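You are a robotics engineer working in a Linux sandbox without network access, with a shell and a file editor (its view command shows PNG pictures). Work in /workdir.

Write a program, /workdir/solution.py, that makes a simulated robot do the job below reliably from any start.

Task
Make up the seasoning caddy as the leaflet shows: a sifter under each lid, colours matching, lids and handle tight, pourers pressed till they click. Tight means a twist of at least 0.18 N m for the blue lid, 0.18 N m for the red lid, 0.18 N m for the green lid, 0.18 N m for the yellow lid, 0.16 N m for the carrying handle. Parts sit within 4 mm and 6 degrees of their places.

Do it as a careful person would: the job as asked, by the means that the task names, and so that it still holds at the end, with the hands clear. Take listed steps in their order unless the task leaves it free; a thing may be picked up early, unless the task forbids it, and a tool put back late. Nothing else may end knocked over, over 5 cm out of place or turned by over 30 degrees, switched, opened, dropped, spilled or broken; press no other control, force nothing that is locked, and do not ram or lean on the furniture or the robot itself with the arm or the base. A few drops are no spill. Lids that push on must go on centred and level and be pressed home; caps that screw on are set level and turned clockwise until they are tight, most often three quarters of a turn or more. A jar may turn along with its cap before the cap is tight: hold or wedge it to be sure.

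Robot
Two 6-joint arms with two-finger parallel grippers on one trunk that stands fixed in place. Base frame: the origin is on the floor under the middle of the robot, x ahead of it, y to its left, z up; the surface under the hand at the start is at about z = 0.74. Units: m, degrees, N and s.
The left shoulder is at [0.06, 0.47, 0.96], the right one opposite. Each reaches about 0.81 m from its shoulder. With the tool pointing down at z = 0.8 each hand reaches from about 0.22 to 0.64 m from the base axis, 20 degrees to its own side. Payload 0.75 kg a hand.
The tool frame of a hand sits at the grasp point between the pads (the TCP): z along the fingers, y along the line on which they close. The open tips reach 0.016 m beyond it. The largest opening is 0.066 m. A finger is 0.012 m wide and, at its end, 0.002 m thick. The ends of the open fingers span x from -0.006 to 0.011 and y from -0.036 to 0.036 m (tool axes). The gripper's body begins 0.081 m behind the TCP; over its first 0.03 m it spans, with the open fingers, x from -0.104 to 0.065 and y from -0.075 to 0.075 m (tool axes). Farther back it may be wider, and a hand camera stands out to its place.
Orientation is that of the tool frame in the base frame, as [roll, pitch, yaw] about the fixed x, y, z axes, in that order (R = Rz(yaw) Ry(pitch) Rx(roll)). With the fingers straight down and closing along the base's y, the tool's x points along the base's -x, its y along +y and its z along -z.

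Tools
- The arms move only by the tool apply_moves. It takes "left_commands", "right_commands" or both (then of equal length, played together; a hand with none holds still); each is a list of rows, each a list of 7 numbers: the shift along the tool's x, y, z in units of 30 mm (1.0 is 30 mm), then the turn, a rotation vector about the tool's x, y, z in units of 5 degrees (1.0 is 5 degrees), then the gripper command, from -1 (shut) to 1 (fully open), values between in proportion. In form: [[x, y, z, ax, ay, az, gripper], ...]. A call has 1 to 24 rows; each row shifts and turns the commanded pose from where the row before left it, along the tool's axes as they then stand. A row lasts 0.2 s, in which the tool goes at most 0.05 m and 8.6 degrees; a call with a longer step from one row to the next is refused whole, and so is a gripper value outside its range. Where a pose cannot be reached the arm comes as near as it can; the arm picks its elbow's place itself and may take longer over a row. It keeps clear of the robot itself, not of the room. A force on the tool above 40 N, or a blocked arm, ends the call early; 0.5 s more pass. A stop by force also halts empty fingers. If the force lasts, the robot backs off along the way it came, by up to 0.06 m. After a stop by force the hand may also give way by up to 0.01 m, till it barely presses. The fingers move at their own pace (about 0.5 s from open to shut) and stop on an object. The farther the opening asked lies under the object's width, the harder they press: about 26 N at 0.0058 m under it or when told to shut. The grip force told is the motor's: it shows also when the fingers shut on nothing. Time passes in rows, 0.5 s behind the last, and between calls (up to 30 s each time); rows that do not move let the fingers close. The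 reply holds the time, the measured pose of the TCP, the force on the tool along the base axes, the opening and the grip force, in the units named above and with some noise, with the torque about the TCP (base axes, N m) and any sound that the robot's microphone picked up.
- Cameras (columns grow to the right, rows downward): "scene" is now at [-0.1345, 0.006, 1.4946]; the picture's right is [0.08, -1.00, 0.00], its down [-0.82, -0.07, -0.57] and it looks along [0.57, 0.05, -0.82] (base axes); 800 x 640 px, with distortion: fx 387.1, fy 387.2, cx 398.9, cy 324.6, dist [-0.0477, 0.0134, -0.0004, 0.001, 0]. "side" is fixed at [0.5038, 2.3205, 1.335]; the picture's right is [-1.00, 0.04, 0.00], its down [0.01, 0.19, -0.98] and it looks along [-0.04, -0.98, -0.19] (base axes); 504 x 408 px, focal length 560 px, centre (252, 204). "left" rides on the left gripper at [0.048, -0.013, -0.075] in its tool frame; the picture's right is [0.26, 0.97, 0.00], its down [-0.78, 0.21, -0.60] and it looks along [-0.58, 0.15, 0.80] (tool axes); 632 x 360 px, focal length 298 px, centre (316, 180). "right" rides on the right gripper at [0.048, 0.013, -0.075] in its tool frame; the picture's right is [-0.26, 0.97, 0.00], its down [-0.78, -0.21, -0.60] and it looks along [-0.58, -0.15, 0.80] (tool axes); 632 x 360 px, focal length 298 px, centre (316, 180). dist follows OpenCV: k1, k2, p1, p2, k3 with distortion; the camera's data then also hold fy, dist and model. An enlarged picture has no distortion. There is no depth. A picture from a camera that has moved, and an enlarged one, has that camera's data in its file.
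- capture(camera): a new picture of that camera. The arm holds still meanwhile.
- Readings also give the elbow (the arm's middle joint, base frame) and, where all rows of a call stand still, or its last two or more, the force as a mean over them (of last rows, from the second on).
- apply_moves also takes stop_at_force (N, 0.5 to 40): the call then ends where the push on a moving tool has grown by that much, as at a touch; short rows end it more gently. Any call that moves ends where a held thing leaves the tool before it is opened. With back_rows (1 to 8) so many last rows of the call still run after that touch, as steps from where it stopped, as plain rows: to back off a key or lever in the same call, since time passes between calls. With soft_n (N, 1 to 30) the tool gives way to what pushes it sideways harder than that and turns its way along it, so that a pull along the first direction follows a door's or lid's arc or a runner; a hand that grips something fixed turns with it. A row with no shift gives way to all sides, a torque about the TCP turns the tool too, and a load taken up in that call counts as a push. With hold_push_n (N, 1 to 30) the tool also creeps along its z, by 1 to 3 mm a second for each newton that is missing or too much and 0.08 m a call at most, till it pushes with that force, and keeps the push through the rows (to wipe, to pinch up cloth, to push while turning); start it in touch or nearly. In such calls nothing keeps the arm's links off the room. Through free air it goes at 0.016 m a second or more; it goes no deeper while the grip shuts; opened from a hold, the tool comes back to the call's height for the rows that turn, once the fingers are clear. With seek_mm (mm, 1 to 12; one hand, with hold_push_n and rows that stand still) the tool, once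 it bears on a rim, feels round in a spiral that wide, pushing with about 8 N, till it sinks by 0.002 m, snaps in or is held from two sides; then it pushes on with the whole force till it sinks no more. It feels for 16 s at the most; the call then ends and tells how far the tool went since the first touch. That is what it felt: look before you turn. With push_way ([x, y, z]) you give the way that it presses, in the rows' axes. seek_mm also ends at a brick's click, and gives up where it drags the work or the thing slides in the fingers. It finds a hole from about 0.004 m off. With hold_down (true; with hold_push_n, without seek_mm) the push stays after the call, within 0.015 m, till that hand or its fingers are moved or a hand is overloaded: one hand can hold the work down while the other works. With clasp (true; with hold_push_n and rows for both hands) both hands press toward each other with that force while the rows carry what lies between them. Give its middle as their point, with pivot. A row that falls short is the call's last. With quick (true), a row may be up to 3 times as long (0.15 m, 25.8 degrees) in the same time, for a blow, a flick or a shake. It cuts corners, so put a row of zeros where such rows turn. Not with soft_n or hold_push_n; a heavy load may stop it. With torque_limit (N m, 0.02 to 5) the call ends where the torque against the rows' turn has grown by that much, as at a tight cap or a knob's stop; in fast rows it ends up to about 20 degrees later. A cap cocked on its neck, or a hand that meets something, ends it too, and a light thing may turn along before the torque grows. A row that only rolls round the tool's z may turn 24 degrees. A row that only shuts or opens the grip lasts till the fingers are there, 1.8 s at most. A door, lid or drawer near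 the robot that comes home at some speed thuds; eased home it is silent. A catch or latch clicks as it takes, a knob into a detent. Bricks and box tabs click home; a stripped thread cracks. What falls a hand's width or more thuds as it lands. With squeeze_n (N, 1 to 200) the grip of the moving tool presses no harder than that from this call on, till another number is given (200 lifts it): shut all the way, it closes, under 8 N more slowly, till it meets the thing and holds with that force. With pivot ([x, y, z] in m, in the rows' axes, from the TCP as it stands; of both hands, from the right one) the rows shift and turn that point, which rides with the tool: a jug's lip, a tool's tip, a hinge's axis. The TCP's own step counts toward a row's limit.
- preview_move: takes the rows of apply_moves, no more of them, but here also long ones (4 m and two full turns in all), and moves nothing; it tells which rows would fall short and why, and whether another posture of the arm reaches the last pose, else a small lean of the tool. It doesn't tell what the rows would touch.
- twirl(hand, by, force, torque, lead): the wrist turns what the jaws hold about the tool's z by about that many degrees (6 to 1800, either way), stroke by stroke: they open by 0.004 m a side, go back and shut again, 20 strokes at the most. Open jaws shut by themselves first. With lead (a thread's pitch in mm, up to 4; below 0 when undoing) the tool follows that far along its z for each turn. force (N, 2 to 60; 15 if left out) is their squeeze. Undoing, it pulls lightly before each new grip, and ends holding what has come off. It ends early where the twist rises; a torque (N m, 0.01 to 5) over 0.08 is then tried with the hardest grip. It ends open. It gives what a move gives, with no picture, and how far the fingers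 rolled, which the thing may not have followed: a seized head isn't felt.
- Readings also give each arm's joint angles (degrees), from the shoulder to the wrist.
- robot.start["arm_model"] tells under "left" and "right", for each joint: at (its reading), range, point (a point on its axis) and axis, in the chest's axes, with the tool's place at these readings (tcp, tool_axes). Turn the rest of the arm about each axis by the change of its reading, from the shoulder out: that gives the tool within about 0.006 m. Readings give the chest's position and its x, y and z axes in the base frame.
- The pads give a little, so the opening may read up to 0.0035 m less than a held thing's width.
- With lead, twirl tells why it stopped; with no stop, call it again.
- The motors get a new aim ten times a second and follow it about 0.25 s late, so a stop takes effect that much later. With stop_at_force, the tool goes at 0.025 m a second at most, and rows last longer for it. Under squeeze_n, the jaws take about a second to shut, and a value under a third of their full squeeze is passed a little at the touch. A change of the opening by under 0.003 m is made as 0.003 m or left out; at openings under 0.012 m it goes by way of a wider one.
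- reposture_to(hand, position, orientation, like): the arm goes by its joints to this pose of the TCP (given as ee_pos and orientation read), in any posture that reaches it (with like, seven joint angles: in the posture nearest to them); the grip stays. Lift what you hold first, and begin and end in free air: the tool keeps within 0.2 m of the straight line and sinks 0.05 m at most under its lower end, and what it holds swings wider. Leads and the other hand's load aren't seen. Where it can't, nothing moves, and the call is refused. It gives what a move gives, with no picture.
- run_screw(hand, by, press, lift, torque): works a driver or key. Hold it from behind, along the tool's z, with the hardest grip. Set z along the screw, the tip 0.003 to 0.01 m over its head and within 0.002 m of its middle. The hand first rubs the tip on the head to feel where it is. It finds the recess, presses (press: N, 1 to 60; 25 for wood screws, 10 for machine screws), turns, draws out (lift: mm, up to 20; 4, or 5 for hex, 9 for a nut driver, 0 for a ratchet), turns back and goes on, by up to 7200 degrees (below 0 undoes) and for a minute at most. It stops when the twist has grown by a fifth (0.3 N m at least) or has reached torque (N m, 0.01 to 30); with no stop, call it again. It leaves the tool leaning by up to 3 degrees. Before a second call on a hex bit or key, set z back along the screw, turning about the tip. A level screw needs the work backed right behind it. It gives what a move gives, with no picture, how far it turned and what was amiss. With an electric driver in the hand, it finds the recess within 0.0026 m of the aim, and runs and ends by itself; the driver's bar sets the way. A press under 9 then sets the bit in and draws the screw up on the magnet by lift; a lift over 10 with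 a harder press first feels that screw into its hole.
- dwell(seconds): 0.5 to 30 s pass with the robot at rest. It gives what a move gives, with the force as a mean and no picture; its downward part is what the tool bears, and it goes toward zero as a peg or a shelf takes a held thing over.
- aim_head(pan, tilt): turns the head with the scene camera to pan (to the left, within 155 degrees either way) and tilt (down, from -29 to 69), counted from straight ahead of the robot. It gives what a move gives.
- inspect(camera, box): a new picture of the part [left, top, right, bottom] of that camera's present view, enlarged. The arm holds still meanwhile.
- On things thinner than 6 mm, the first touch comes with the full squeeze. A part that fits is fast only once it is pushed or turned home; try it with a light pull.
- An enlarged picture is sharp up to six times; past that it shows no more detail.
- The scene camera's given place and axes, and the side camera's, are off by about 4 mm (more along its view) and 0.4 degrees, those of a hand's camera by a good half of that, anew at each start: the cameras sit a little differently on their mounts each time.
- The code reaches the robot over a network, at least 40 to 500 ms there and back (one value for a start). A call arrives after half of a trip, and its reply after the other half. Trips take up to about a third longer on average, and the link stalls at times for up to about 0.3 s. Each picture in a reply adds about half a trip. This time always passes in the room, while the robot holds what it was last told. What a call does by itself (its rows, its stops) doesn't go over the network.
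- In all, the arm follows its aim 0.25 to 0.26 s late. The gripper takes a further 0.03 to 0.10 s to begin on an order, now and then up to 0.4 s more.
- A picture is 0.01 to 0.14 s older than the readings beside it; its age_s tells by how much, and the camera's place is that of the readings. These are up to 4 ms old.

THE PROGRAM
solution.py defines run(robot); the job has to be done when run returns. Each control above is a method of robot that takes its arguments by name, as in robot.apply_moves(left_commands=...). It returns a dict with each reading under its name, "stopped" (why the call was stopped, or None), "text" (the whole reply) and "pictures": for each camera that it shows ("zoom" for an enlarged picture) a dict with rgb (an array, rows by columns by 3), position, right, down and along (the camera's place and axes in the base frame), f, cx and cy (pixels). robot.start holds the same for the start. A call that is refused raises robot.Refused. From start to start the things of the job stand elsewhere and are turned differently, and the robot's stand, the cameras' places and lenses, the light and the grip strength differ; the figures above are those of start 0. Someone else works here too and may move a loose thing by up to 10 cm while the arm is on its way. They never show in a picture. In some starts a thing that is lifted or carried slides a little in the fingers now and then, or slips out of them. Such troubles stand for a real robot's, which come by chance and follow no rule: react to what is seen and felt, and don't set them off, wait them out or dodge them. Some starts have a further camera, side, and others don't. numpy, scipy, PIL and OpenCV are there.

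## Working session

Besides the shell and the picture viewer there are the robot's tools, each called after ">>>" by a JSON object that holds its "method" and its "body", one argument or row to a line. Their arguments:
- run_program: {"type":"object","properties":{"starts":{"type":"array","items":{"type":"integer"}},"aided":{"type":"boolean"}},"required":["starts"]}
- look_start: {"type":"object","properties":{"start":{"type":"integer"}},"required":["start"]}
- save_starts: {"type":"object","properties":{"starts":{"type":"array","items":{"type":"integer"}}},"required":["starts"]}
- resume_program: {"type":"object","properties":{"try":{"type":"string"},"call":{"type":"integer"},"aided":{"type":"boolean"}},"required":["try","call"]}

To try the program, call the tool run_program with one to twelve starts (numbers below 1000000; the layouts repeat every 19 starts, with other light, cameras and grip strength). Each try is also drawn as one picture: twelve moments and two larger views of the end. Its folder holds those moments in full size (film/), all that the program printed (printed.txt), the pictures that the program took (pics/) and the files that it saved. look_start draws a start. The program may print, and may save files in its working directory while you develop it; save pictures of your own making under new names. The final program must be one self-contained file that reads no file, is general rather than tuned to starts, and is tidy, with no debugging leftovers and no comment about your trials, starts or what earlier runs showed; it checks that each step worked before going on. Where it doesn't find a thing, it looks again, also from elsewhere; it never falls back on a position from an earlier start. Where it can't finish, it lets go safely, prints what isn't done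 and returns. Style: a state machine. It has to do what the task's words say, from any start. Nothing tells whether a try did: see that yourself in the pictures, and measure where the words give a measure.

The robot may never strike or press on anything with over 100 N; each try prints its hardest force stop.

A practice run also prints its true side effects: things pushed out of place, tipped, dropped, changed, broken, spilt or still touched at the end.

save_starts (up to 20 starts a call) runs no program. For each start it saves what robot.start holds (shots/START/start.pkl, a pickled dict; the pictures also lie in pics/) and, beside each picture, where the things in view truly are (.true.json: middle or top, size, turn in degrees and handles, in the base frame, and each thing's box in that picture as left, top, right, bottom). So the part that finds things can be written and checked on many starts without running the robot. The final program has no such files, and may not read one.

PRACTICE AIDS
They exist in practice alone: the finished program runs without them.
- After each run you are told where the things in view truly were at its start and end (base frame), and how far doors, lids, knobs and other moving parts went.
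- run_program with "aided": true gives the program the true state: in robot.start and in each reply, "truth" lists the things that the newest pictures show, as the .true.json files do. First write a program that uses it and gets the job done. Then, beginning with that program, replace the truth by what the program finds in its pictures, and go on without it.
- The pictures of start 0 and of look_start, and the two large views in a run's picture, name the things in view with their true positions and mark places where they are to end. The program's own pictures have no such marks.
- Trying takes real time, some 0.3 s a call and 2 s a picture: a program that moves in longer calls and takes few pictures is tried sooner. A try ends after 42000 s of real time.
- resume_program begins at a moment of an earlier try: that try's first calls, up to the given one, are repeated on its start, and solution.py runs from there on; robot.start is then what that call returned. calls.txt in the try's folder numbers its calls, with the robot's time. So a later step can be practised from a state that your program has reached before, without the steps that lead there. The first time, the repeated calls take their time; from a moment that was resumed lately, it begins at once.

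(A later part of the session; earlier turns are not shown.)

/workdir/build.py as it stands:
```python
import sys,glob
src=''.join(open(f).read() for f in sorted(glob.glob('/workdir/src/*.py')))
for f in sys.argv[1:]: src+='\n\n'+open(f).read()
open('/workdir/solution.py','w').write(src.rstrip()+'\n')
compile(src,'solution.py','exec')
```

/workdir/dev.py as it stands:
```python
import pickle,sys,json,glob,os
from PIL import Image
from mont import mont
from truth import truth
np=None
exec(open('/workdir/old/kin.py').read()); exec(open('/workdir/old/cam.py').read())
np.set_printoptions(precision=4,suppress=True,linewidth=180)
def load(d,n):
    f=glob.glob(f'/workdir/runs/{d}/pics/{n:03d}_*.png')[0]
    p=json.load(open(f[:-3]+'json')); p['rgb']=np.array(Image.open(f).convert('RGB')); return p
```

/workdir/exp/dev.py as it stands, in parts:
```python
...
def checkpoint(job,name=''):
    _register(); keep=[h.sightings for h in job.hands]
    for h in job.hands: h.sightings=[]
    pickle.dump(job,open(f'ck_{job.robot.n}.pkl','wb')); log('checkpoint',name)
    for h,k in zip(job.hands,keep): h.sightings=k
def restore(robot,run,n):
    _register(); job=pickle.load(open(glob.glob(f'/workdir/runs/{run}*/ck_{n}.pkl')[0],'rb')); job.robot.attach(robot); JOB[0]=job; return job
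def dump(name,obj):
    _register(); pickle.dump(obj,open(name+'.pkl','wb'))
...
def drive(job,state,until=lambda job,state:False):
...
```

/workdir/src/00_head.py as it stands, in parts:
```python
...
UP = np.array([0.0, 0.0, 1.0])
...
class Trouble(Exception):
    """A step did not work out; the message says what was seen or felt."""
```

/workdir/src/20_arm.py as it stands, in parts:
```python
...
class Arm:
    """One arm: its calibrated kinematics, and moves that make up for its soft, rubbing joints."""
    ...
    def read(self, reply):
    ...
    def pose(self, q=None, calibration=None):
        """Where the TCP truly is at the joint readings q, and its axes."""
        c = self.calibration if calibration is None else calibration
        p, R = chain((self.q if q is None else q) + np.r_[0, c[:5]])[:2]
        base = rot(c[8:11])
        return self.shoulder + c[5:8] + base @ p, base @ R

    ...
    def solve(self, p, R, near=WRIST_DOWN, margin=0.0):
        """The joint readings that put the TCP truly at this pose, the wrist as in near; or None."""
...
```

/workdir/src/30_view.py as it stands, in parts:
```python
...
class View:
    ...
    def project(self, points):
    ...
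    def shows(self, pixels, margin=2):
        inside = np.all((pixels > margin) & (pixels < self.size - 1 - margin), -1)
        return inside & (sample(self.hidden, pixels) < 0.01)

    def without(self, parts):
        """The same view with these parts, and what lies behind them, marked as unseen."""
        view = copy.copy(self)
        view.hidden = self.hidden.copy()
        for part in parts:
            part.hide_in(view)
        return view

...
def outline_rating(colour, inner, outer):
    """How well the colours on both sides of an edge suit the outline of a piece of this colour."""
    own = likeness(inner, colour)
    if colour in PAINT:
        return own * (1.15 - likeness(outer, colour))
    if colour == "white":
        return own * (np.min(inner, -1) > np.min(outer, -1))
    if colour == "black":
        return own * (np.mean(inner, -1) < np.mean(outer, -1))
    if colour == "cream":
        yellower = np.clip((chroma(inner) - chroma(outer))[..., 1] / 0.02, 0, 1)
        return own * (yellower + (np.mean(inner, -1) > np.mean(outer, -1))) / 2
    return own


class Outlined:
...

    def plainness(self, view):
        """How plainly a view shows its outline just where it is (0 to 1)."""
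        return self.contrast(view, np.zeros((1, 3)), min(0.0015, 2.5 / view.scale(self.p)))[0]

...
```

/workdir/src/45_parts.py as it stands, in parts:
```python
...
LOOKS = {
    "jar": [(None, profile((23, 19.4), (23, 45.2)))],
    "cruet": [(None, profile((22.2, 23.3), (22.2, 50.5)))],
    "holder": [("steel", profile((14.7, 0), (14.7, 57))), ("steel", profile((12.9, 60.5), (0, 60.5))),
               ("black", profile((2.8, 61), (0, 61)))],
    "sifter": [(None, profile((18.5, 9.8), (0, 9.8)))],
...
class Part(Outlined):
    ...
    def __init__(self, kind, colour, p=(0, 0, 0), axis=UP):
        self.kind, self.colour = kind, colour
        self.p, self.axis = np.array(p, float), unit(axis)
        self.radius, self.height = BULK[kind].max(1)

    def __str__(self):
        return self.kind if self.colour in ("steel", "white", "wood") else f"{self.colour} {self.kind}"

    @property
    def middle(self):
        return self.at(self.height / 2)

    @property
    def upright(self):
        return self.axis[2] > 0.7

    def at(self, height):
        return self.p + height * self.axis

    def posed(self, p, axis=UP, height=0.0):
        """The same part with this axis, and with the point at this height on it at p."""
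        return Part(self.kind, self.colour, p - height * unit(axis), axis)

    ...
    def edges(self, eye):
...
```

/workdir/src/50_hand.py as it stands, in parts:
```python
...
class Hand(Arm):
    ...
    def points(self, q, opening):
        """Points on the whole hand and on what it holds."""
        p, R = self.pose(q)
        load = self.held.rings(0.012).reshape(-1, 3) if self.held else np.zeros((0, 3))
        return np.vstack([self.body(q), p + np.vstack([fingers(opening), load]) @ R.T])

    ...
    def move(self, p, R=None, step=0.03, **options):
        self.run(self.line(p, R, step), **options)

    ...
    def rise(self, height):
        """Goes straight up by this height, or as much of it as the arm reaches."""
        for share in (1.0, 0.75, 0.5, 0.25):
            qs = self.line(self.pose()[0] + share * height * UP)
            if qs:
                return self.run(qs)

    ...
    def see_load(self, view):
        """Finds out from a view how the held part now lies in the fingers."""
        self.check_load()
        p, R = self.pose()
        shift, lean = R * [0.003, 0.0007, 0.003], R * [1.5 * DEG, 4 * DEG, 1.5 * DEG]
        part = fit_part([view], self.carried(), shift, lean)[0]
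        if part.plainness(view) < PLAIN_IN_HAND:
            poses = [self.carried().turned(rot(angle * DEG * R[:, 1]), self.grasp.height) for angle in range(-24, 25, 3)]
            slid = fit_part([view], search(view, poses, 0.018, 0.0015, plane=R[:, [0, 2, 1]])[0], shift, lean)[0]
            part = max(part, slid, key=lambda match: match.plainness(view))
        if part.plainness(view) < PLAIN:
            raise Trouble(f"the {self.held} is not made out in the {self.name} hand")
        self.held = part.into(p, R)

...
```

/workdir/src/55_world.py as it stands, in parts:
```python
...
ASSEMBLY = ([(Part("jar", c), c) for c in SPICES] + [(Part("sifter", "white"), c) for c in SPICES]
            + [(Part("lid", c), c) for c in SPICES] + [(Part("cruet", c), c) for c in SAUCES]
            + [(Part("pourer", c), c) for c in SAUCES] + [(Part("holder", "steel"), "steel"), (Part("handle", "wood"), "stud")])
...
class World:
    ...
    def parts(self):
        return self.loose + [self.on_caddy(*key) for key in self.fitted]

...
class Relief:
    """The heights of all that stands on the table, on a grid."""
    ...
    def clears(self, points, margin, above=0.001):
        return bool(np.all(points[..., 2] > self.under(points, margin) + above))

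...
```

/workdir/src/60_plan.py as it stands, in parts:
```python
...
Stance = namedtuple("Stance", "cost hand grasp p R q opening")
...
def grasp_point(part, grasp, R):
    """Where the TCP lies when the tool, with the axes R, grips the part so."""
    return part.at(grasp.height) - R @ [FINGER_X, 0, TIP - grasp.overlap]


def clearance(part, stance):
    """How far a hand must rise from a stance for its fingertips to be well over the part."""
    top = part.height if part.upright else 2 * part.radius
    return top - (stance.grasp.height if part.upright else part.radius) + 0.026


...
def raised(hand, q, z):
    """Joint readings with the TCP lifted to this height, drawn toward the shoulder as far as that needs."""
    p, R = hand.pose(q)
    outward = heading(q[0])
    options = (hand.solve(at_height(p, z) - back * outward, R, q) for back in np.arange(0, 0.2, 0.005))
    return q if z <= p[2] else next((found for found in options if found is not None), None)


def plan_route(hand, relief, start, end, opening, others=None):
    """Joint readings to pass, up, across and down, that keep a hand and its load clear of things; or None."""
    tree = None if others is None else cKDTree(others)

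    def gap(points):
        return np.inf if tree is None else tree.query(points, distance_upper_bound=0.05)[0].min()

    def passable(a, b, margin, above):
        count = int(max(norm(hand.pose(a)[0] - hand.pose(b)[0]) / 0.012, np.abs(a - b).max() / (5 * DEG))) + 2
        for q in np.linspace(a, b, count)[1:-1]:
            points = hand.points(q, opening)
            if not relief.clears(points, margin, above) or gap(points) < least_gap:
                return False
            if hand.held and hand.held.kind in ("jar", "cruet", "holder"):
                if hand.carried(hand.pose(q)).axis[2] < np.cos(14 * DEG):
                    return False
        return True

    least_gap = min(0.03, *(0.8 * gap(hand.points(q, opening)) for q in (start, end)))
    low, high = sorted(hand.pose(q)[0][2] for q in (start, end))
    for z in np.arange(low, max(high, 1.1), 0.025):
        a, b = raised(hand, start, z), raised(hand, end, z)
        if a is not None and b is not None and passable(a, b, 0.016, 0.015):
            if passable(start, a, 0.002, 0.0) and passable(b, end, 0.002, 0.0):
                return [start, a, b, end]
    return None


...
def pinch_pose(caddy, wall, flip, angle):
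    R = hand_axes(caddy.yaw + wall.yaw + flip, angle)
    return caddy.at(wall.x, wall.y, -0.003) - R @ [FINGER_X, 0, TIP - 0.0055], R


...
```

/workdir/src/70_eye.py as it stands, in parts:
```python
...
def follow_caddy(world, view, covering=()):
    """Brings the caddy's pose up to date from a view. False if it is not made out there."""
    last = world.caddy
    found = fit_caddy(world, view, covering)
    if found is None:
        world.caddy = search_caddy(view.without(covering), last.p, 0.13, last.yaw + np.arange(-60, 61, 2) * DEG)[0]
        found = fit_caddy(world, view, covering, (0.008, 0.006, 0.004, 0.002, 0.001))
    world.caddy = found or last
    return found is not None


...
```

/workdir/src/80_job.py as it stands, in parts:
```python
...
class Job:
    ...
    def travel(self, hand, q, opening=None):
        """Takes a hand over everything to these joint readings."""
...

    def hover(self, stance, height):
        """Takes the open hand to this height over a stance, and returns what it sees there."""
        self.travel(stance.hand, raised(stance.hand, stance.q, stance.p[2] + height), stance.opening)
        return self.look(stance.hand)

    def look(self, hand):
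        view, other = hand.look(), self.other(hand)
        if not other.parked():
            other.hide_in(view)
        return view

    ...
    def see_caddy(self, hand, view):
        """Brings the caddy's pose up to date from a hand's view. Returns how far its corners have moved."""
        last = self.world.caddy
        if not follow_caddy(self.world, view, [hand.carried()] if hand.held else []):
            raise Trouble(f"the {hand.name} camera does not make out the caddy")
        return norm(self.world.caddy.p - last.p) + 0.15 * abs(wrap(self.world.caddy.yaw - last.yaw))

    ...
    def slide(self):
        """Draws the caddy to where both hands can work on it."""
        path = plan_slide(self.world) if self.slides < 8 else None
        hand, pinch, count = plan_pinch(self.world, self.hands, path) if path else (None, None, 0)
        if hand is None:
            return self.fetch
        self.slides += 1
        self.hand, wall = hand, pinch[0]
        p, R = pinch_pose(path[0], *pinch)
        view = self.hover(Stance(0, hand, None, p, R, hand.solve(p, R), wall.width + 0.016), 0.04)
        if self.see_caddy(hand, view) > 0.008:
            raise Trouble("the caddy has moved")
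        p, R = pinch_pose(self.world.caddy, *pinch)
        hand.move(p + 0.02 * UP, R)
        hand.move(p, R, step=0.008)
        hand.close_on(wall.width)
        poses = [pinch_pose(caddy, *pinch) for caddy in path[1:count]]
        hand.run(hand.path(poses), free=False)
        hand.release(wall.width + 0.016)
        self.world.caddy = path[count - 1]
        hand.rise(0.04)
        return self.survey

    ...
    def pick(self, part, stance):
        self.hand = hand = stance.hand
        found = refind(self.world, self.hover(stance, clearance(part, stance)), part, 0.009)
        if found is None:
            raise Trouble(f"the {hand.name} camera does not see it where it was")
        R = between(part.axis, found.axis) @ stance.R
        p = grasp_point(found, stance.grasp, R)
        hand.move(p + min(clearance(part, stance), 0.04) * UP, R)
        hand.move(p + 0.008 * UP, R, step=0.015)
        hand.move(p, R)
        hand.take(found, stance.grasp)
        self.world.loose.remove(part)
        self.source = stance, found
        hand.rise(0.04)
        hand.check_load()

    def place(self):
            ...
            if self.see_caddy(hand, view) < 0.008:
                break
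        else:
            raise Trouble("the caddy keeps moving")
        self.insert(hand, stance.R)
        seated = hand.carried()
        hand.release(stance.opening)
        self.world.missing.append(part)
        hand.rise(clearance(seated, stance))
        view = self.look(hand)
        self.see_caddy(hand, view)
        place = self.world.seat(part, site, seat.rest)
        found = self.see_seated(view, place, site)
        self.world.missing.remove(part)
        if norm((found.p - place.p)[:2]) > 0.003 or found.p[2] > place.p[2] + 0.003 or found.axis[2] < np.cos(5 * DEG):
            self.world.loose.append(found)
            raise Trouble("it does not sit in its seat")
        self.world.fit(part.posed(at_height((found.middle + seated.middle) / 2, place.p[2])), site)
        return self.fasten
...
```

>>> {"method": "run_program", "body": {
  "starts": [0,7]
}}

```text
start 0: the program ran to its end; ended at 184 s after 80 calls; force stops 0; side effects: none; picture: runs/028_start0/film.png
truly, at the start (base frame, m): bamboo caddy middle [0.448, -0.01, 0.761], turned -170.0 degrees; salt jar middle [0.466, 0.286, 0.779], turned 54.0 degrees; sifter middle [0.468, -0.296, 0.749], turned -125.0 degrees; chilli jar middle [0.309, 0.276, 0.775], turned -66.0 degrees; sifter middle [0.37, -0.37, 0.749], turned 69.0 degrees; pepper jar middle [0.398, 0.29, 0.779], turned -90.0 degrees; sifter middle [0.372, -0.442, 0.749], turned 88.0 degrees; cumin jar middle [0.488, 0.375, 0.779], turned -90.0 degrees; sifter middle [0.328, -0.295, 0.745], turned 90.0 degrees; soy cruet middle [0.555, 0.277, 0.796], turned 126.0 degrees; vinegar cruet middle [0.561, 0.371, 0.796], turned -94.0 degrees; toothpick holder middle [0.555, 0.214, 0.774], turned -81.0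 degrees; blue lid middle [0.592, -0.358, 0.755], turned -87.0 degrees; red lid middle [0.573, -0.435, 0.755], turned -90.0 degrees; green lid middle [0.488, -0.435, 0.755], turned -90.0 degrees; yellow lid middle [0.515, -0.372, 0.755], turned 86.0 degrees
truly, at the end (base frame, m): bamboo caddy middle [0.42, -0.004, 0.761], turned -15.0 degrees; salt jar middle [0.466, 0.286, 0.779], turned 54.0 degrees; sifter middle [0.468, -0.296, 0.749], turned -125.0 degrees; chilli jar middle [0.309, 0.276, 0.775], turned -66.0 degrees; sifter middle [0.37, -0.37, 0.749], turned 69.0 degrees; pepper jar middle [0.398, 0.29, 0.779], turned -90.0 degrees; sifter middle [0.372, -0.442, 0.749], turned 88.0 degrees; cumin jar middle [0.488, 0.375, 0.779], turned -90.0 degrees; sifter middle [0.328, -0.295, 0.745], turned 90.0 degrees; soy cruet middle [0.555, 0.277, 0.796], turned 126.0 degrees; vinegar cruet middle [0.561, 0.371, 0.796], turned -94.0 degrees; toothpick holder middle [0.555, 0.214, 0.774], turned -81.0 degrees; blue lid middle [0.592, -0.358, 0.755], turned -87.0 degrees; red lid middle [0.573, -0.435, 0.755], turned -90.0 degrees; green lid middle [0.488, -0.435, 0.755], turned -90.0 degrees; yellow lid middle [0.515, -0.372, 0.755], turned 86.0 degrees
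black cruet: the caddy has moved

start 7: the program ran to its end; ended at 136 s after 65 calls; force stops 0; side effects: none; picture: runs/028_start7/film.png
truly, at the start (base frame, m): bamboo caddy middle [0.496, 0.026, 0.761], turned 75.0 degrees; salt jar middle [0.535, 0.276, 0.779], turned -168.0 degrees; sifter middle [0.343, -0.161, 0.745], turned -121.0 degrees; chilli jar middle [0.448, 0.425, 0.779], turned -90.0 degrees; sifter middle [0.422, -0.295, 0.749], turned 136.0 degrees; pepper jar middle [0.457, 0.335, 0.779], turned 171.0 degrees; sifter middle [0.645, -0.308, 0.749], turned -98.0 degrees; cumin jar middle [0.538, 0.425, 0.779], turned -90.0 degrees; sifter middle [0.481, -0.249, 0.749], turned -89.0 degrees; soy cruet middle [0.628, 0.34, 0.796], turned -90.0 degrees; vinegar cruet middle [0.608, 0.418, 0.796], turned -142.0 degrees; toothpick holder middle [0.604, 0.274, 0.774], turned -71.0 degrees; blue lid middle [0.538, -0.215, 0.755], turned -90.0 degrees; red lid middle [0.623, -0.385, 0.755], turned -90.0 degrees; green lid middle [0.525, -0.401, 0.755], turned 106.0 degrees; yellow lid middle [0.56, -0.284, 0.755], turned 12.0 degrees
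truly, at the end (base frame, m): bamboo caddy middle [0.43, 0.077, 0.761], turned -4.0 degrees; salt jar middle [0.535, 0.276, 0.779], turned -168.0 degrees; sifter middle [0.343, -0.161, 0.745], turned -121.0 degrees; chilli jar middle [0.448, 0.425, 0.779], turned -90.0 degrees; sifter middle [0.422, -0.295, 0.749], turned 136.0 degrees; pepper jar middle [0.457, 0.335, 0.779], turned 171.0 degrees; sifter middle [0.645, -0.308, 0.749], turned -98.0 degrees; cumin jar middle [0.538, 0.425, 0.779], turned -90.0 degrees; sifter middle [0.481, -0.249, 0.749], turned -89.0 degrees; soy cruet middle [0.628, 0.34, 0.796], turned -90.0 degrees; vinegar cruet middle [0.608, 0.418, 0.796], turned -142.0 degrees; toothpick holder middle [0.604, 0.274, 0.774], turned -71.0 degrees; blue lid middle [0.538, -0.215, 0.755], turned -90.0 degrees; red lid middle [0.623, -0.385, 0.755], turned -90.0 degrees; green lid middle [0.525, -0.401, 0.755], turned 106.0 degrees; yellow lid middle [0.56, -0.284, 0.755], turned 12.0 degrees
black cruet: the left camera does not see it where it was
```

```bash
cd /workdir && cat runs/028_start0/dev.log runs/028_start7/dev.log | cut -c1-180; ls runs/028_start7
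```

```text
[10 7s]   caddy scene True [-0.08  0.03  0.01] [442.52 -10.43 189.9 ]
[50 111s]   caddy scene True [ 0. -0. -0.] [442.53 -10.43 189.9 ]
[50 111s] checkpoint slide black cruet
[54 123s]     move right err [-0.9  -0.46 -0.1 ] F [0.1 0.8 2.9] 
[55 125s]     move right err [-0.23 -0.19 -0.58] F [1.  2.2 3.1] 
[64 144s]   caddy scene True [13.22 -3.34 -7.6 ] [395.74  26.23 332.3 ]
[64 144s]   scene lost black pourer [0.41 0.21 0.76]
[64 144s] checkpoint slide black cruet
[68 157s]     move left err [-2.32  0.68 -1.04] F [ 0.6 -2.1  3.8] 
[69 159s]     move left err [-1.33 -0.38 -2.27] F [-10.3  14.5   1.8] 
[77 173s]   caddy scene True [-0.91 -3.87 -6.57] [384.83  52.36 345.73]
[77 173s] checkpoint slide black cruet
[80 184s]   caddy hand True [ 28.64 -56.01  -0.1 ] [413.48  -3.65 345.64]
[80 184s] TROUBLE slide black cruet the caddy has moved
[80 184s] checkpoint recover black cruet
[80 184s] [(8, np.float64(0.20524725486404508)), (8, np.float64(0.27492020570246084))]
[80 184s] checkpoint end
[10 7s]   caddy scene True [0.02 0.   0.  ] [501.11  26.6   75.53]
[50 100s]   caddy scene True [0. 0. 0.] [501.11  26.6   75.54]
[50 100s] checkpoint slide black cruet
[54 112s]     move left err [-0.38 -0.16 -0.05] F [ 2.2 -2.   2.3] 
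[55 114s]     move left err [ 0.46  1.02 -0.75] F [-12.4  13.4   2.7] 
[63 129s]   caddy scene True [3.73 0.83 1.22] [434.84  77.44  -3.25]
[63 129s] checkpoint slide black cruet
[63 129s] checkpoint fetch black cruet
[65 136s]   refind black cruet NONE
[65 136s] TROUBLE fetch black cruet the left camera does not see it where it was
[65 136s] checkpoint recover black cruet
[65 136s] [(7, np.float64(0.1729251960663724)), (8, np.float64(0.1969606591216656))]
[65 136s] checkpoint end
calls.txt
ck_50.pkl
ck_63.pkl
ck_65.pkl
dev.log
film
film.png
pics
printed.txt
solution.py
v_0065_refind.jpg
```

View /workdir/runs/028_start7/v_0065_refind.jpg

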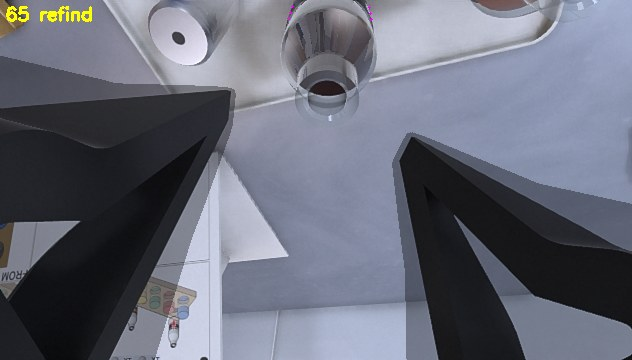

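```bash
cd /workdir && python3 - <<'EOF'
s=open('src/60_plan.py').read()
s=s.replace('''def plan_route(''','''def viewpoint(relief, stance, point, height):
    """Joint readings at least this high over a stance from which the camera sees a point well; or None."""
    hand, x = stance.hand, stance.R[:, 0]
    for z in height + np.arange(0, 0.12, 0.012):
        p = stance.p + z * UP
        aside = np.clip(((point - p) @ x + 0.008) / (x[:2] @ x[:2]), 0, 0.2)
        for share in (1.0, 0.6, 0.0):
            q = hand.solve(p + share * aside * x * [1, 1, 0], stance.R, stance.q)
            if q is not None and relief.clears(hand.points(q, stance.opening), 0.008, 0.008):
                return q
    return None


def plan_route(''')
open('src/60_plan.py','w').write(s)

s=open('src/45_parts.py').read()
s=s.replace('''    @property
    def upright(self):''','''    @property
    def mark(self):
        """The middle of the piece by which it is best made out."""
        return self.at(LOOKS[self.kind][0][1][1].mean())

    @property
    def upright(self):''')
open('src/45_parts.py','w').write(s)

s=open('src/80_job.py').read()
a=s.index("    def hover(self"); b=s.index("    def look(self")
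s=s[:a]+'''    def hover(self, stance, point, height):
        """Takes the open hand at least this high over a stance, and returns its view of a point there."""
        self.travel(stance.hand, viewpoint(Relief(self.world), stance, point, height), stance.opening)
        return self.look(stance.hand)

    def descend(self, stance, p, R, height):
        """Takes the open hand to this height over a pose near a stance, and straight down to that pose."""
        hand = stance.hand
        q = hand.solve(p, R, stance.q)
        self.travel(hand, q if q is None else raised(hand, q, p[2] + height))
        hand.move(p + 0.02 * UP, R)
        hand.move(p, R, step=0.012)

'''+s[b:]
s=s.replace('''        view = self.hover(Stance(0, hand, None, p, R, hand.solve(p, R), wall.width + 0.016), 0.04)
        if self.see_caddy(hand, view) > 0.008:
            raise Trouble("the caddy has moved")
        p, R = pinch_pose(self.world.caddy, *pinch)
        hand.move(p + 0.02 * UP, R)
        hand.move(p, R, step=0.008)
''','''        stance = Stance(0, hand, None, p, R, hand.solve(p, R), wall.width + 0.016)
        if self.see_caddy(hand, self.hover(stance, p, 0.04)) > 0.008:
            raise Trouble("the caddy has moved")
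        self.descend(stance, *pinch_pose(self.world.caddy, *pinch), 0.04)
''')
s=s.replace("self.hover(stance, clearance(part, stance)), part, 0.009)","self.hover(stance, part.mark, clearance(part, stance)), part, 0.009)")
s=s.replace('''        p = grasp_point(found, stance.grasp, R)
        hand.move(p + min(clearance(part, stance), 0.04) * UP, R)
        hand.move(p + 0.008 * UP, R, step=0.015)
        hand.move(p, R)
''','''        self.descend(stance, grasp_point(found, stance.grasp, R), R, clearance(part, stance))
''')
s=s.replace('''        hand.rise(clearance(seated, stance))
        view = self.look(hand)
''','''        hand.rise(clearance(seated, stance))
        view = self.hover(stance, seated.mark, clearance(seated, stance))
''')
open('src/80_job.py','w').write(s)

s=open('src/70_eye.py').read()
s=s.replace('''    """Brings the caddy's pose up to date from a view. False if it is not made out there."""
    last = world.caddy
''','''    """Brings the caddy's pose up to date from a view, if that shows enough of it. False if it is not made out."""
    last = world.caddy
    if last.in_sight(view.without([*world.parts(), *covering])) < 50:
        return True
''')
open('src/70_eye.py','w').write(s)
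s=open('src/30_view.py').read()
s=s.replace('''    def plainness(self, view):''','''    def in_sight(self, view):
        """How many of its edge points lie where a view could show them."""
        return sum(view.shows(view.project(group[0])).sum() for group in self.edges(view.p))

    def plainness(self, view):''')
open('src/30_view.py','w').write(s)
EOF
cat > exp/e21.py <<'EOF'
def run(robot):
    job=restore(robot,'028_start7',63)
    drive(job,job.fetch); checkpoint(job,'end')
EOF
python3 build.py exp/dev.py exp/e21.py
cat > vs.py <<'EOF'
# sheet of debug views: python3 vs.py RUNDIR [filter...]
import sys,glob,numpy as np
from PIL import Image
fs=[f for f in sorted(glob.glob(f'/workdir/runs/{sys.argv[1]}*/v_*.jpg')) if len(sys.argv)<3 or any(k in f.split('/')[-1] for k in sys.argv[2:])]
ims=[np.array(Image.open(f).resize((632,360))) for f in fs[:12]]; print(len(fs))
cols=3 if len(ims)>4 else 2
ims+=[ims[0]*0]*(-len(ims)%cols)
Image.fromarray(np.vstack([np.hstack(ims[k:k+cols]) for k in range(0,len(ims),cols)])).save('/workdir/tmp/a.png')
EOF
```

```text
(no output)
```

>>> {"method": "resume_program", "body": {
  "try": "028_start7",
  "call": 63
}}

```text
start 7: the program ran to its end; ended at 181 s after 33 calls; force stops 0; side effects: caddy picks is still touched; picture: runs/029_start7/film.png
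truly, at the start (base frame, m): bamboo caddy middle [0.496, 0.026, 0.761], turned 75.0 degrees; salt jar middle [0.535, 0.276, 0.779], turned -168.0 degrees; sifter middle [0.343, -0.161, 0.745], turned -121.0 degrees; chilli jar middle [0.448, 0.425, 0.779], turned -90.0 degrees; sifter middle [0.422, -0.295, 0.749], turned 136.0 degrees; pepper jar middle [0.457, 0.335, 0.779], turned 171.0 degrees; sifter middle [0.645, -0.308, 0.749], turned -98.0 degrees; cumin jar middle [0.538, 0.425, 0.779], turned -90.0 degrees; sifter middle [0.481, -0.249, 0.749], turned -89.0 degrees; soy cruet middle [0.628, 0.34, 0.796], turned -90.0 degrees; vinegar cruet middle [0.608, 0.418, 0.796], turned -142.0 degrees; toothpick holder middle [0.604, 0.274, 0.774], turned -71.0 degrees; blue lid middle [0.538, -0.215, 0.755], turned -90.0 degrees; red lid middle [0.623, -0.385, 0.755], turned -90.0 degrees; green lid middle [0.525, -0.401, 0.755], turned 106.0 degrees; yellow lid middle [0.56, -0.284, 0.755], turned 12.0 degrees
truly, at the end (base frame, m): bamboo caddy middle [0.43, 0.077, 0.761], turned -4.0 degrees; salt jar middle [0.535, 0.276, 0.779], turned -168.0 degrees; sifter middle [0.343, -0.161, 0.745], turned -121.0 degrees; chilli jar middle [0.448, 0.425, 0.779], turned -90.0 degrees; sifter middle [0.422, -0.295, 0.749], turned 136.0 degrees; pepper jar middle [0.457, 0.335, 0.779], turned 171.0 degrees; sifter middle [0.645, -0.308, 0.749], turned -98.0 degrees; cumin jar middle [0.538, 0.425, 0.779], turned -90.0 degrees; sifter middle [0.481, -0.249, 0.749], turned -89.0 degrees; soy cruet middle [0.326, 0.122, 0.804], turned -120.0 degrees; vinegar cruet middle [0.608, 0.418, 0.796], turned -142.0 degrees; toothpick holder middle [0.485, 0.114, 0.804],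 turned -91.0 degrees; blue lid middle [0.538, -0.215, 0.755], turned -90.0 degrees; red lid middle [0.623, -0.385, 0.755], turned -90.0 degrees; green lid middle [0.525, -0.401, 0.755], turned 106.0 degrees; yellow lid middle [0.56, -0.284, 0.755], turned 12.0 degrees
black cruet: done
holder: the left hand cannot reach
```

```bash
cd /workdir && cat runs/029_start7/dev.log | cut -c1-180; python3 vs.py 029_start7
```

```text
[63 129s] checkpoint fetch black cruet
[65 136s]   refind black cruet [ 0.4  -0.41 -0.02] turn 0 plain 0.79
[67 139s]     move left err [2.09 1.   1.56] F [2.2 0.5 3.9] 
[68 140s]     move left err [ 1.32  0.02 -0.92] F [-4.4  1.5  2.5] 
[70 143s] checkpoint place black cruet
[72 147s]   load black cruet shift [-0.7   0.14  1.06] axis [ 0.85 -0.03 -0.14] plain 0.83 w 42.7 
[73 148s]     move left err [ 1.23 -0.76 -0.95] F [-0.4  1.9  1.3] foot z 19.0
[74 148s]   load black cruet shift [ 0.    0.01 -0.1 ] axis [ 0.06  0.07 -0.01] plain 0.88 w 42.7 
[75 150s]     move left err [ 0.44  0.47 -1.06] F [-0.4  3.1  1.6] foot z 15.0
[76 151s]     move left err [ 0.89 -1.42  1.66] F [0.7 0.6 5.7] foot z -1.3
[80 155s]   seated black cruet [ 0.6  -0.88  0.04] [-0.17  0.28] plain 0.84
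[84 162s]   caddy scene True [ 0.05  0.01 -0.01] [434.83  77.48  -3.27]
[84 162s] checkpoint slide holder
[84 162s] checkpoint fetch holder
[87 171s]   refind holder [ 0.1  -0.3   0.22] turn 0 plain 0.80
[89 173s]     move left err [1.64 0.72 2.62] F [2.7 0.5 2.4] 
[90 174s]     move left err [0.68 0.81 0.62] F [ 2.  -1.1  2.7] 
[92 177s] checkpoint place holder
[94 180s]   load holder shift [ 0.07 -0.1  -0.31] axis [ 0.21 -0.   -0.  ] plain 0.55 w 28.4 
[95 181s]     move left err [ 2.14 -0.42  2.95] F [-2.7  2.6  1.3] foot z 22.9
[96 181s]   load holder shift [-21.44  -0.07   2.67] axis [16.84  0.74  2.53] plain 0.75 w 28.4 
[96 181s]     move left err [ 5.12 -2.94  0.71] F [-2.7  2.6  1.3] foot z 19.8
[96 181s] TROUBLE place holder the left hand cannot reach
[96 181s] checkpoint recover holder
[96 181s] checkpoint end
7
```

View /workdir/tmp/a.png

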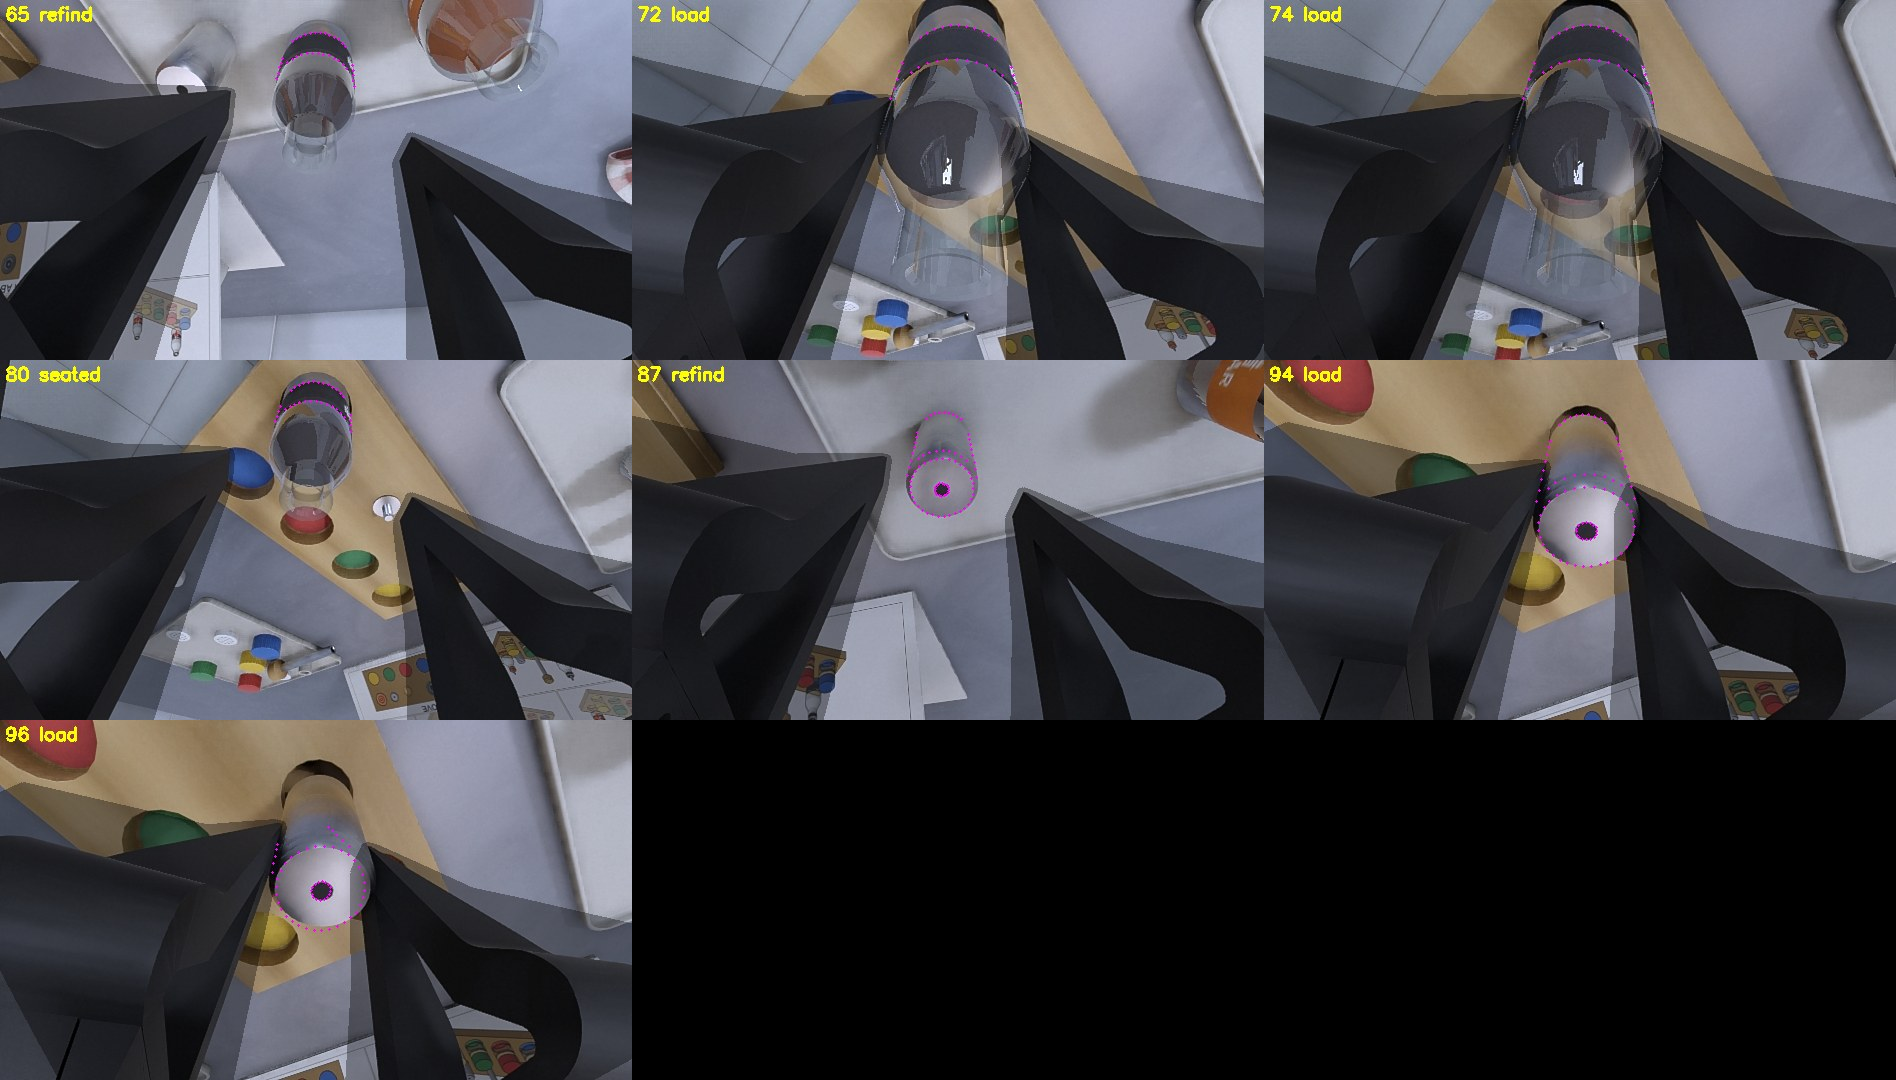

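```bash
cd /workdir && python3 - <<'EOF'
s=open('src/30_view.py').read()
s=s.replace('''    if colour == "cream":''','''    if colour == "steel":
        return 0.6 + 0.4 * own
    if colour == "cream":''')
open('src/30_view.py','w').write(s)
s=open('src/50_hand.py').read()
s=s.replace('''            part = max(part, slid, key=lambda match: match.plainness(view))
''','''            evidence = [(match.plainness(view) - 0.25) * match.in_sight(view) for match in (part, slid)]
            part = slid if evidence[1] > 1.3 * evidence[0] else part
''')
open('src/50_hand.py','w').write(s)
EOF
cat >> exp/dev.py <<'EOF'
_follow0=Arm.follow
def _follow_logged(self,qs,force=(0,0,0),torque=(0,0,0),free=True,**k):
    q0,aim0,play=self.q.copy(),self.aim.copy(),self.play.copy()
    r=_follow0(self,qs,force,torque,free,**k)
    if 'runs' in os.getcwd():
        with open('follow.pkl','ab') as f: pickle.dump(dict(n=self.robot.n,hand=self.name,q0=q0,aim0=aim0,play=play,qs=np.array(qs),q=self.q,aim=self.aim,free=free,force=force,held=self.held and self.held.kind,F=self.force,T=self.torque,stop=r),f)
    return r
Arm.follow=_follow_logged
EOF
cat > exp/e21.py <<'EOF'
def run(robot):
    job=restore(robot,'029_start7',84)
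    job.steps+=[s for s in ASSEMBLY if (s[0].kind,s[1]) in (('cruet','orange'),('pourer','black'))]
    drive(job,job.fetch); checkpoint(job,'end')
EOF
python3 build.py exp/dev.py exp/e21.py; head -3 runs/029_start7/calls.txt; wc -l runs/029_start7/calls.txt
```

```text
1 3.0 s reposture_to
2 5.9 s reposture_to
3 7.2 s aim_head
96 runs/029_start7/calls.txt
```

>>> {"method": "resume_program", "body": {
  "try": "029_start7",
  "call": 84
}}

```text
start 7: the program ran to its end; ended at 262 s after 66 calls; force stops 0; side effects: none; picture: runs/030_start7/film.png
truly, at the start (base frame, m): bamboo caddy middle [0.496, 0.026, 0.761], turned 75.0 degrees; salt jar middle [0.535, 0.276, 0.779], turned -168.0 degrees; sifter middle [0.343, -0.161, 0.745], turned -121.0 degrees; chilli jar middle [0.448, 0.425, 0.779], turned -90.0 degrees; sifter middle [0.422, -0.295, 0.749], turned 136.0 degrees; pepper jar middle [0.457, 0.335, 0.779], turned 171.0 degrees; sifter middle [0.645, -0.308, 0.749], turned -98.0 degrees; cumin jar middle [0.538, 0.425, 0.779], turned -90.0 degrees; sifter middle [0.481, -0.249, 0.749], turned -89.0 degrees; soy cruet middle [0.628, 0.34, 0.796], turned -90.0 degrees; vinegar cruet middle [0.608, 0.418, 0.796], turned -142.0 degrees; toothpick holder middle [0.604, 0.274, 0.774], turned -71.0 degrees; blue lid middle [0.538, -0.215, 0.755], turned -90.0 degrees; red lid middle [0.623, -0.385, 0.755], turned -90.0 degrees; green lid middle [0.525, -0.401, 0.755], turned 106.0 degrees; yellow lid middle [0.56, -0.284, 0.755], turned 12.0 degrees
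truly, at the end (base frame, m): bamboo caddy middle [0.43, 0.077, 0.761], turned -4.0 degrees; salt jar middle [0.535, 0.276, 0.779], turned -168.0 degrees; sifter middle [0.343, -0.161, 0.745], turned -121.0 degrees; chilli jar middle [0.448, 0.425, 0.779], turned -90.0 degrees; sifter middle [0.422, -0.295, 0.749], turned 136.0 degrees; pepper jar middle [0.457, 0.335, 0.779], turned 171.0 degrees; sifter middle [0.645, -0.308, 0.749], turned -98.0 degrees; cumin jar middle [0.538, 0.425, 0.779], turned -90.0 degrees; sifter middle [0.481, -0.249, 0.749], turned -89.0 degrees; soy cruet middle [0.325, 0.121, 0.804], turned -120.0 degrees; vinegar cruet middle [0.542, 0.107, 0.804], turned -171.0 degrees; toothpick holder middle [0.484, 0.113, 0.782], turned -90.0 degrees; blue lid middle [0.538, -0.215, 0.755], turned -90.0 degrees; red lid middle [0.623, -0.385, 0.755], turned -90.0 degrees; green lid middle [0.525, -0.401, 0.755], turned 106.0 degrees; yellow lid middle [0.56, -0.284, 0.755], turned 12.0 degrees
holder: done
orange cruet: done
black pourer: the black pourer is not seen on its seat
```

```bash
cd /workdir && cat runs/030_start7/dev.log | cut -c1-150; python3 vs.py 030_start7 v_013 v_014 v_015
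```

```text
[84 162s] checkpoint fetch holder
[87 170s]   refind holder [ 0.07 -0.27  0.22] turn 0 plain 0.83
[89 173s]     move left err [0.99 1.19 2.81] F [2.7 0.2 2.5] 
[90 174s]     move left err [ 0.21  1.38 -0.88] F [-4.6  2.2  2.4] 
[92 176s] checkpoint place holder
[94 179s]   load holder shift [ 0.47  0.08 -0.5 ] axis [ 0.06 -0.26  0.  ] plain 0.64 w 28.4 
[95 180s]     move left err [ 1.16 -0.23  0.75] F [-6.4  5.1  0.5] foot z 20.7
[96 180s]   load holder shift [-0.01  0.02  0.08] axis [-0.07 -0.02 -0.  ] plain 0.64 w 28.4 
[97 182s]     move left err [-0.27  0.32 -1.52] F [-6.1  4.6  1.4] foot z 14.5
[98 183s]     move left err [ 0.96 -0.97  3.01] F [ 0.5 -0.8  5.2] foot z 0.0
[102 187s]   seated holder [ 0.79 -0.93  0.93] [-0.55  0.04] plain 0.79
[106 194s]   caddy scene True [-0.13 -0.16  0.07] [434.8   77.5   -3.26]
[106 194s] checkpoint slide orange cruet
[106 194s] checkpoint fetch orange cruet
[108 201s]   refind orange cruet [ 0.98 -0.1  -0.  ] turn 0 plain 0.72
[110 204s]     move left err [ 1.32 -0.11  2.44] F [ 1.1 -0.1  3.2] 
[111 205s]     move left err [-0.36 -0.02  1.73] F [ 1.5 -1.1  2.8] 
[113 208s] checkpoint place orange cruet
[115 211s]   load orange cruet shift [-0.21  0.18 -0.93] axis [ 0.91 -0.08 -0.15] plain 0.68 w 42.9 
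[116 212s]     move left err [-0.49  0.12 -1.36] F [-16.4  11.   -0.9] foot z 18.7
[117 212s]   load orange cruet shift [-0.03 -0.04 -0.7 ] axis [ 0.22 -0.16 -0.03] plain 0.69 w 42.9 
[118 214s]     move left err [-0.79  0.29 -1.66] F [-12.3   8.4   0. ] foot z 14.4
[119 215s]     move left err [ 1.35 -0.73  4.12] F [ 8.7 -6.8  9.2] foot z 1.1
[123 220s]   seated orange cruet [ 1.41 -1.   -0.02] [-0.29  0.57] plain 0.71
[127 227s]   caddy scene True [-0.05 -0.01  0.06] [434.79  77.49  -3.26]
[127 227s] checkpoint slide black pourer
[127 227s] checkpoint fetch black pourer
[129 234s]   refind black pourer [ 1.57  0.04 -0.23] turn 2 plain 0.87
[131 237s]     move left err [-0.12  0.64  0.46] F [-3.4  1.9  2.9] 
[132 238s]     move left err [-0.75  1.72 -1.18] F [-4.6  3.6  4.1] 
[134 240s] checkpoint place black pourer
[137 250s]   load black pourer shift [-0.26 -0.33  0.15] axis [ 0.2   1.33 -0.68] plain 0.70 w 24.5 
[138 251s]     move left err [ 1.76 -0.2   1.2 ] F [ 1.9 -0.9  2.7] foot z 112.2
[139 251s]   load black pourer shift [ 0.14 -0.06 -0.22] axis [-0.02  0.01  0.07] plain 0.70 w 24.5 
[140 252s]     move left err [ 0.47  0.09 -1.24] F [-8.7  4.9  3.8] foot z 105.8
[141 254s]     move left err [ 1.94 -1.33  6.12] F [-7.1  6.   9.3] foot z 101.1
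[142 254s]     move left err [ 1.94 -0.03 -0.55] F [ 9.5 -4.9 -4.9] foot z 117.4
[143 255s]     move left err [ 1.76 -0.42  1.75] F [ 1.1 -0.5  3.4] foot z 112.7
[144 255s]   load black pourer shift [ 0.07 -0.02 -0.1 ] axis [-0.02  0.02  0.07] plain 0.70 w 24.5 
[145 257s]     move left err [0.61 0.01 1.12] F [ 1.2 -0.8  3.2] foot z 108.1
[146 258s]     move left err [ 0.77 -0.31  1.51] F [-6.4  2.9  5.8] foot z 96.5
[150 262s]   seated black pourer the black pourer is not seen on its seat
[150 262s] TROUBLE place black pourer the black pourer is not seen on its seat
[150 262s] checkpoint recover black pourer
[150 262s] checkpoint end
4
```

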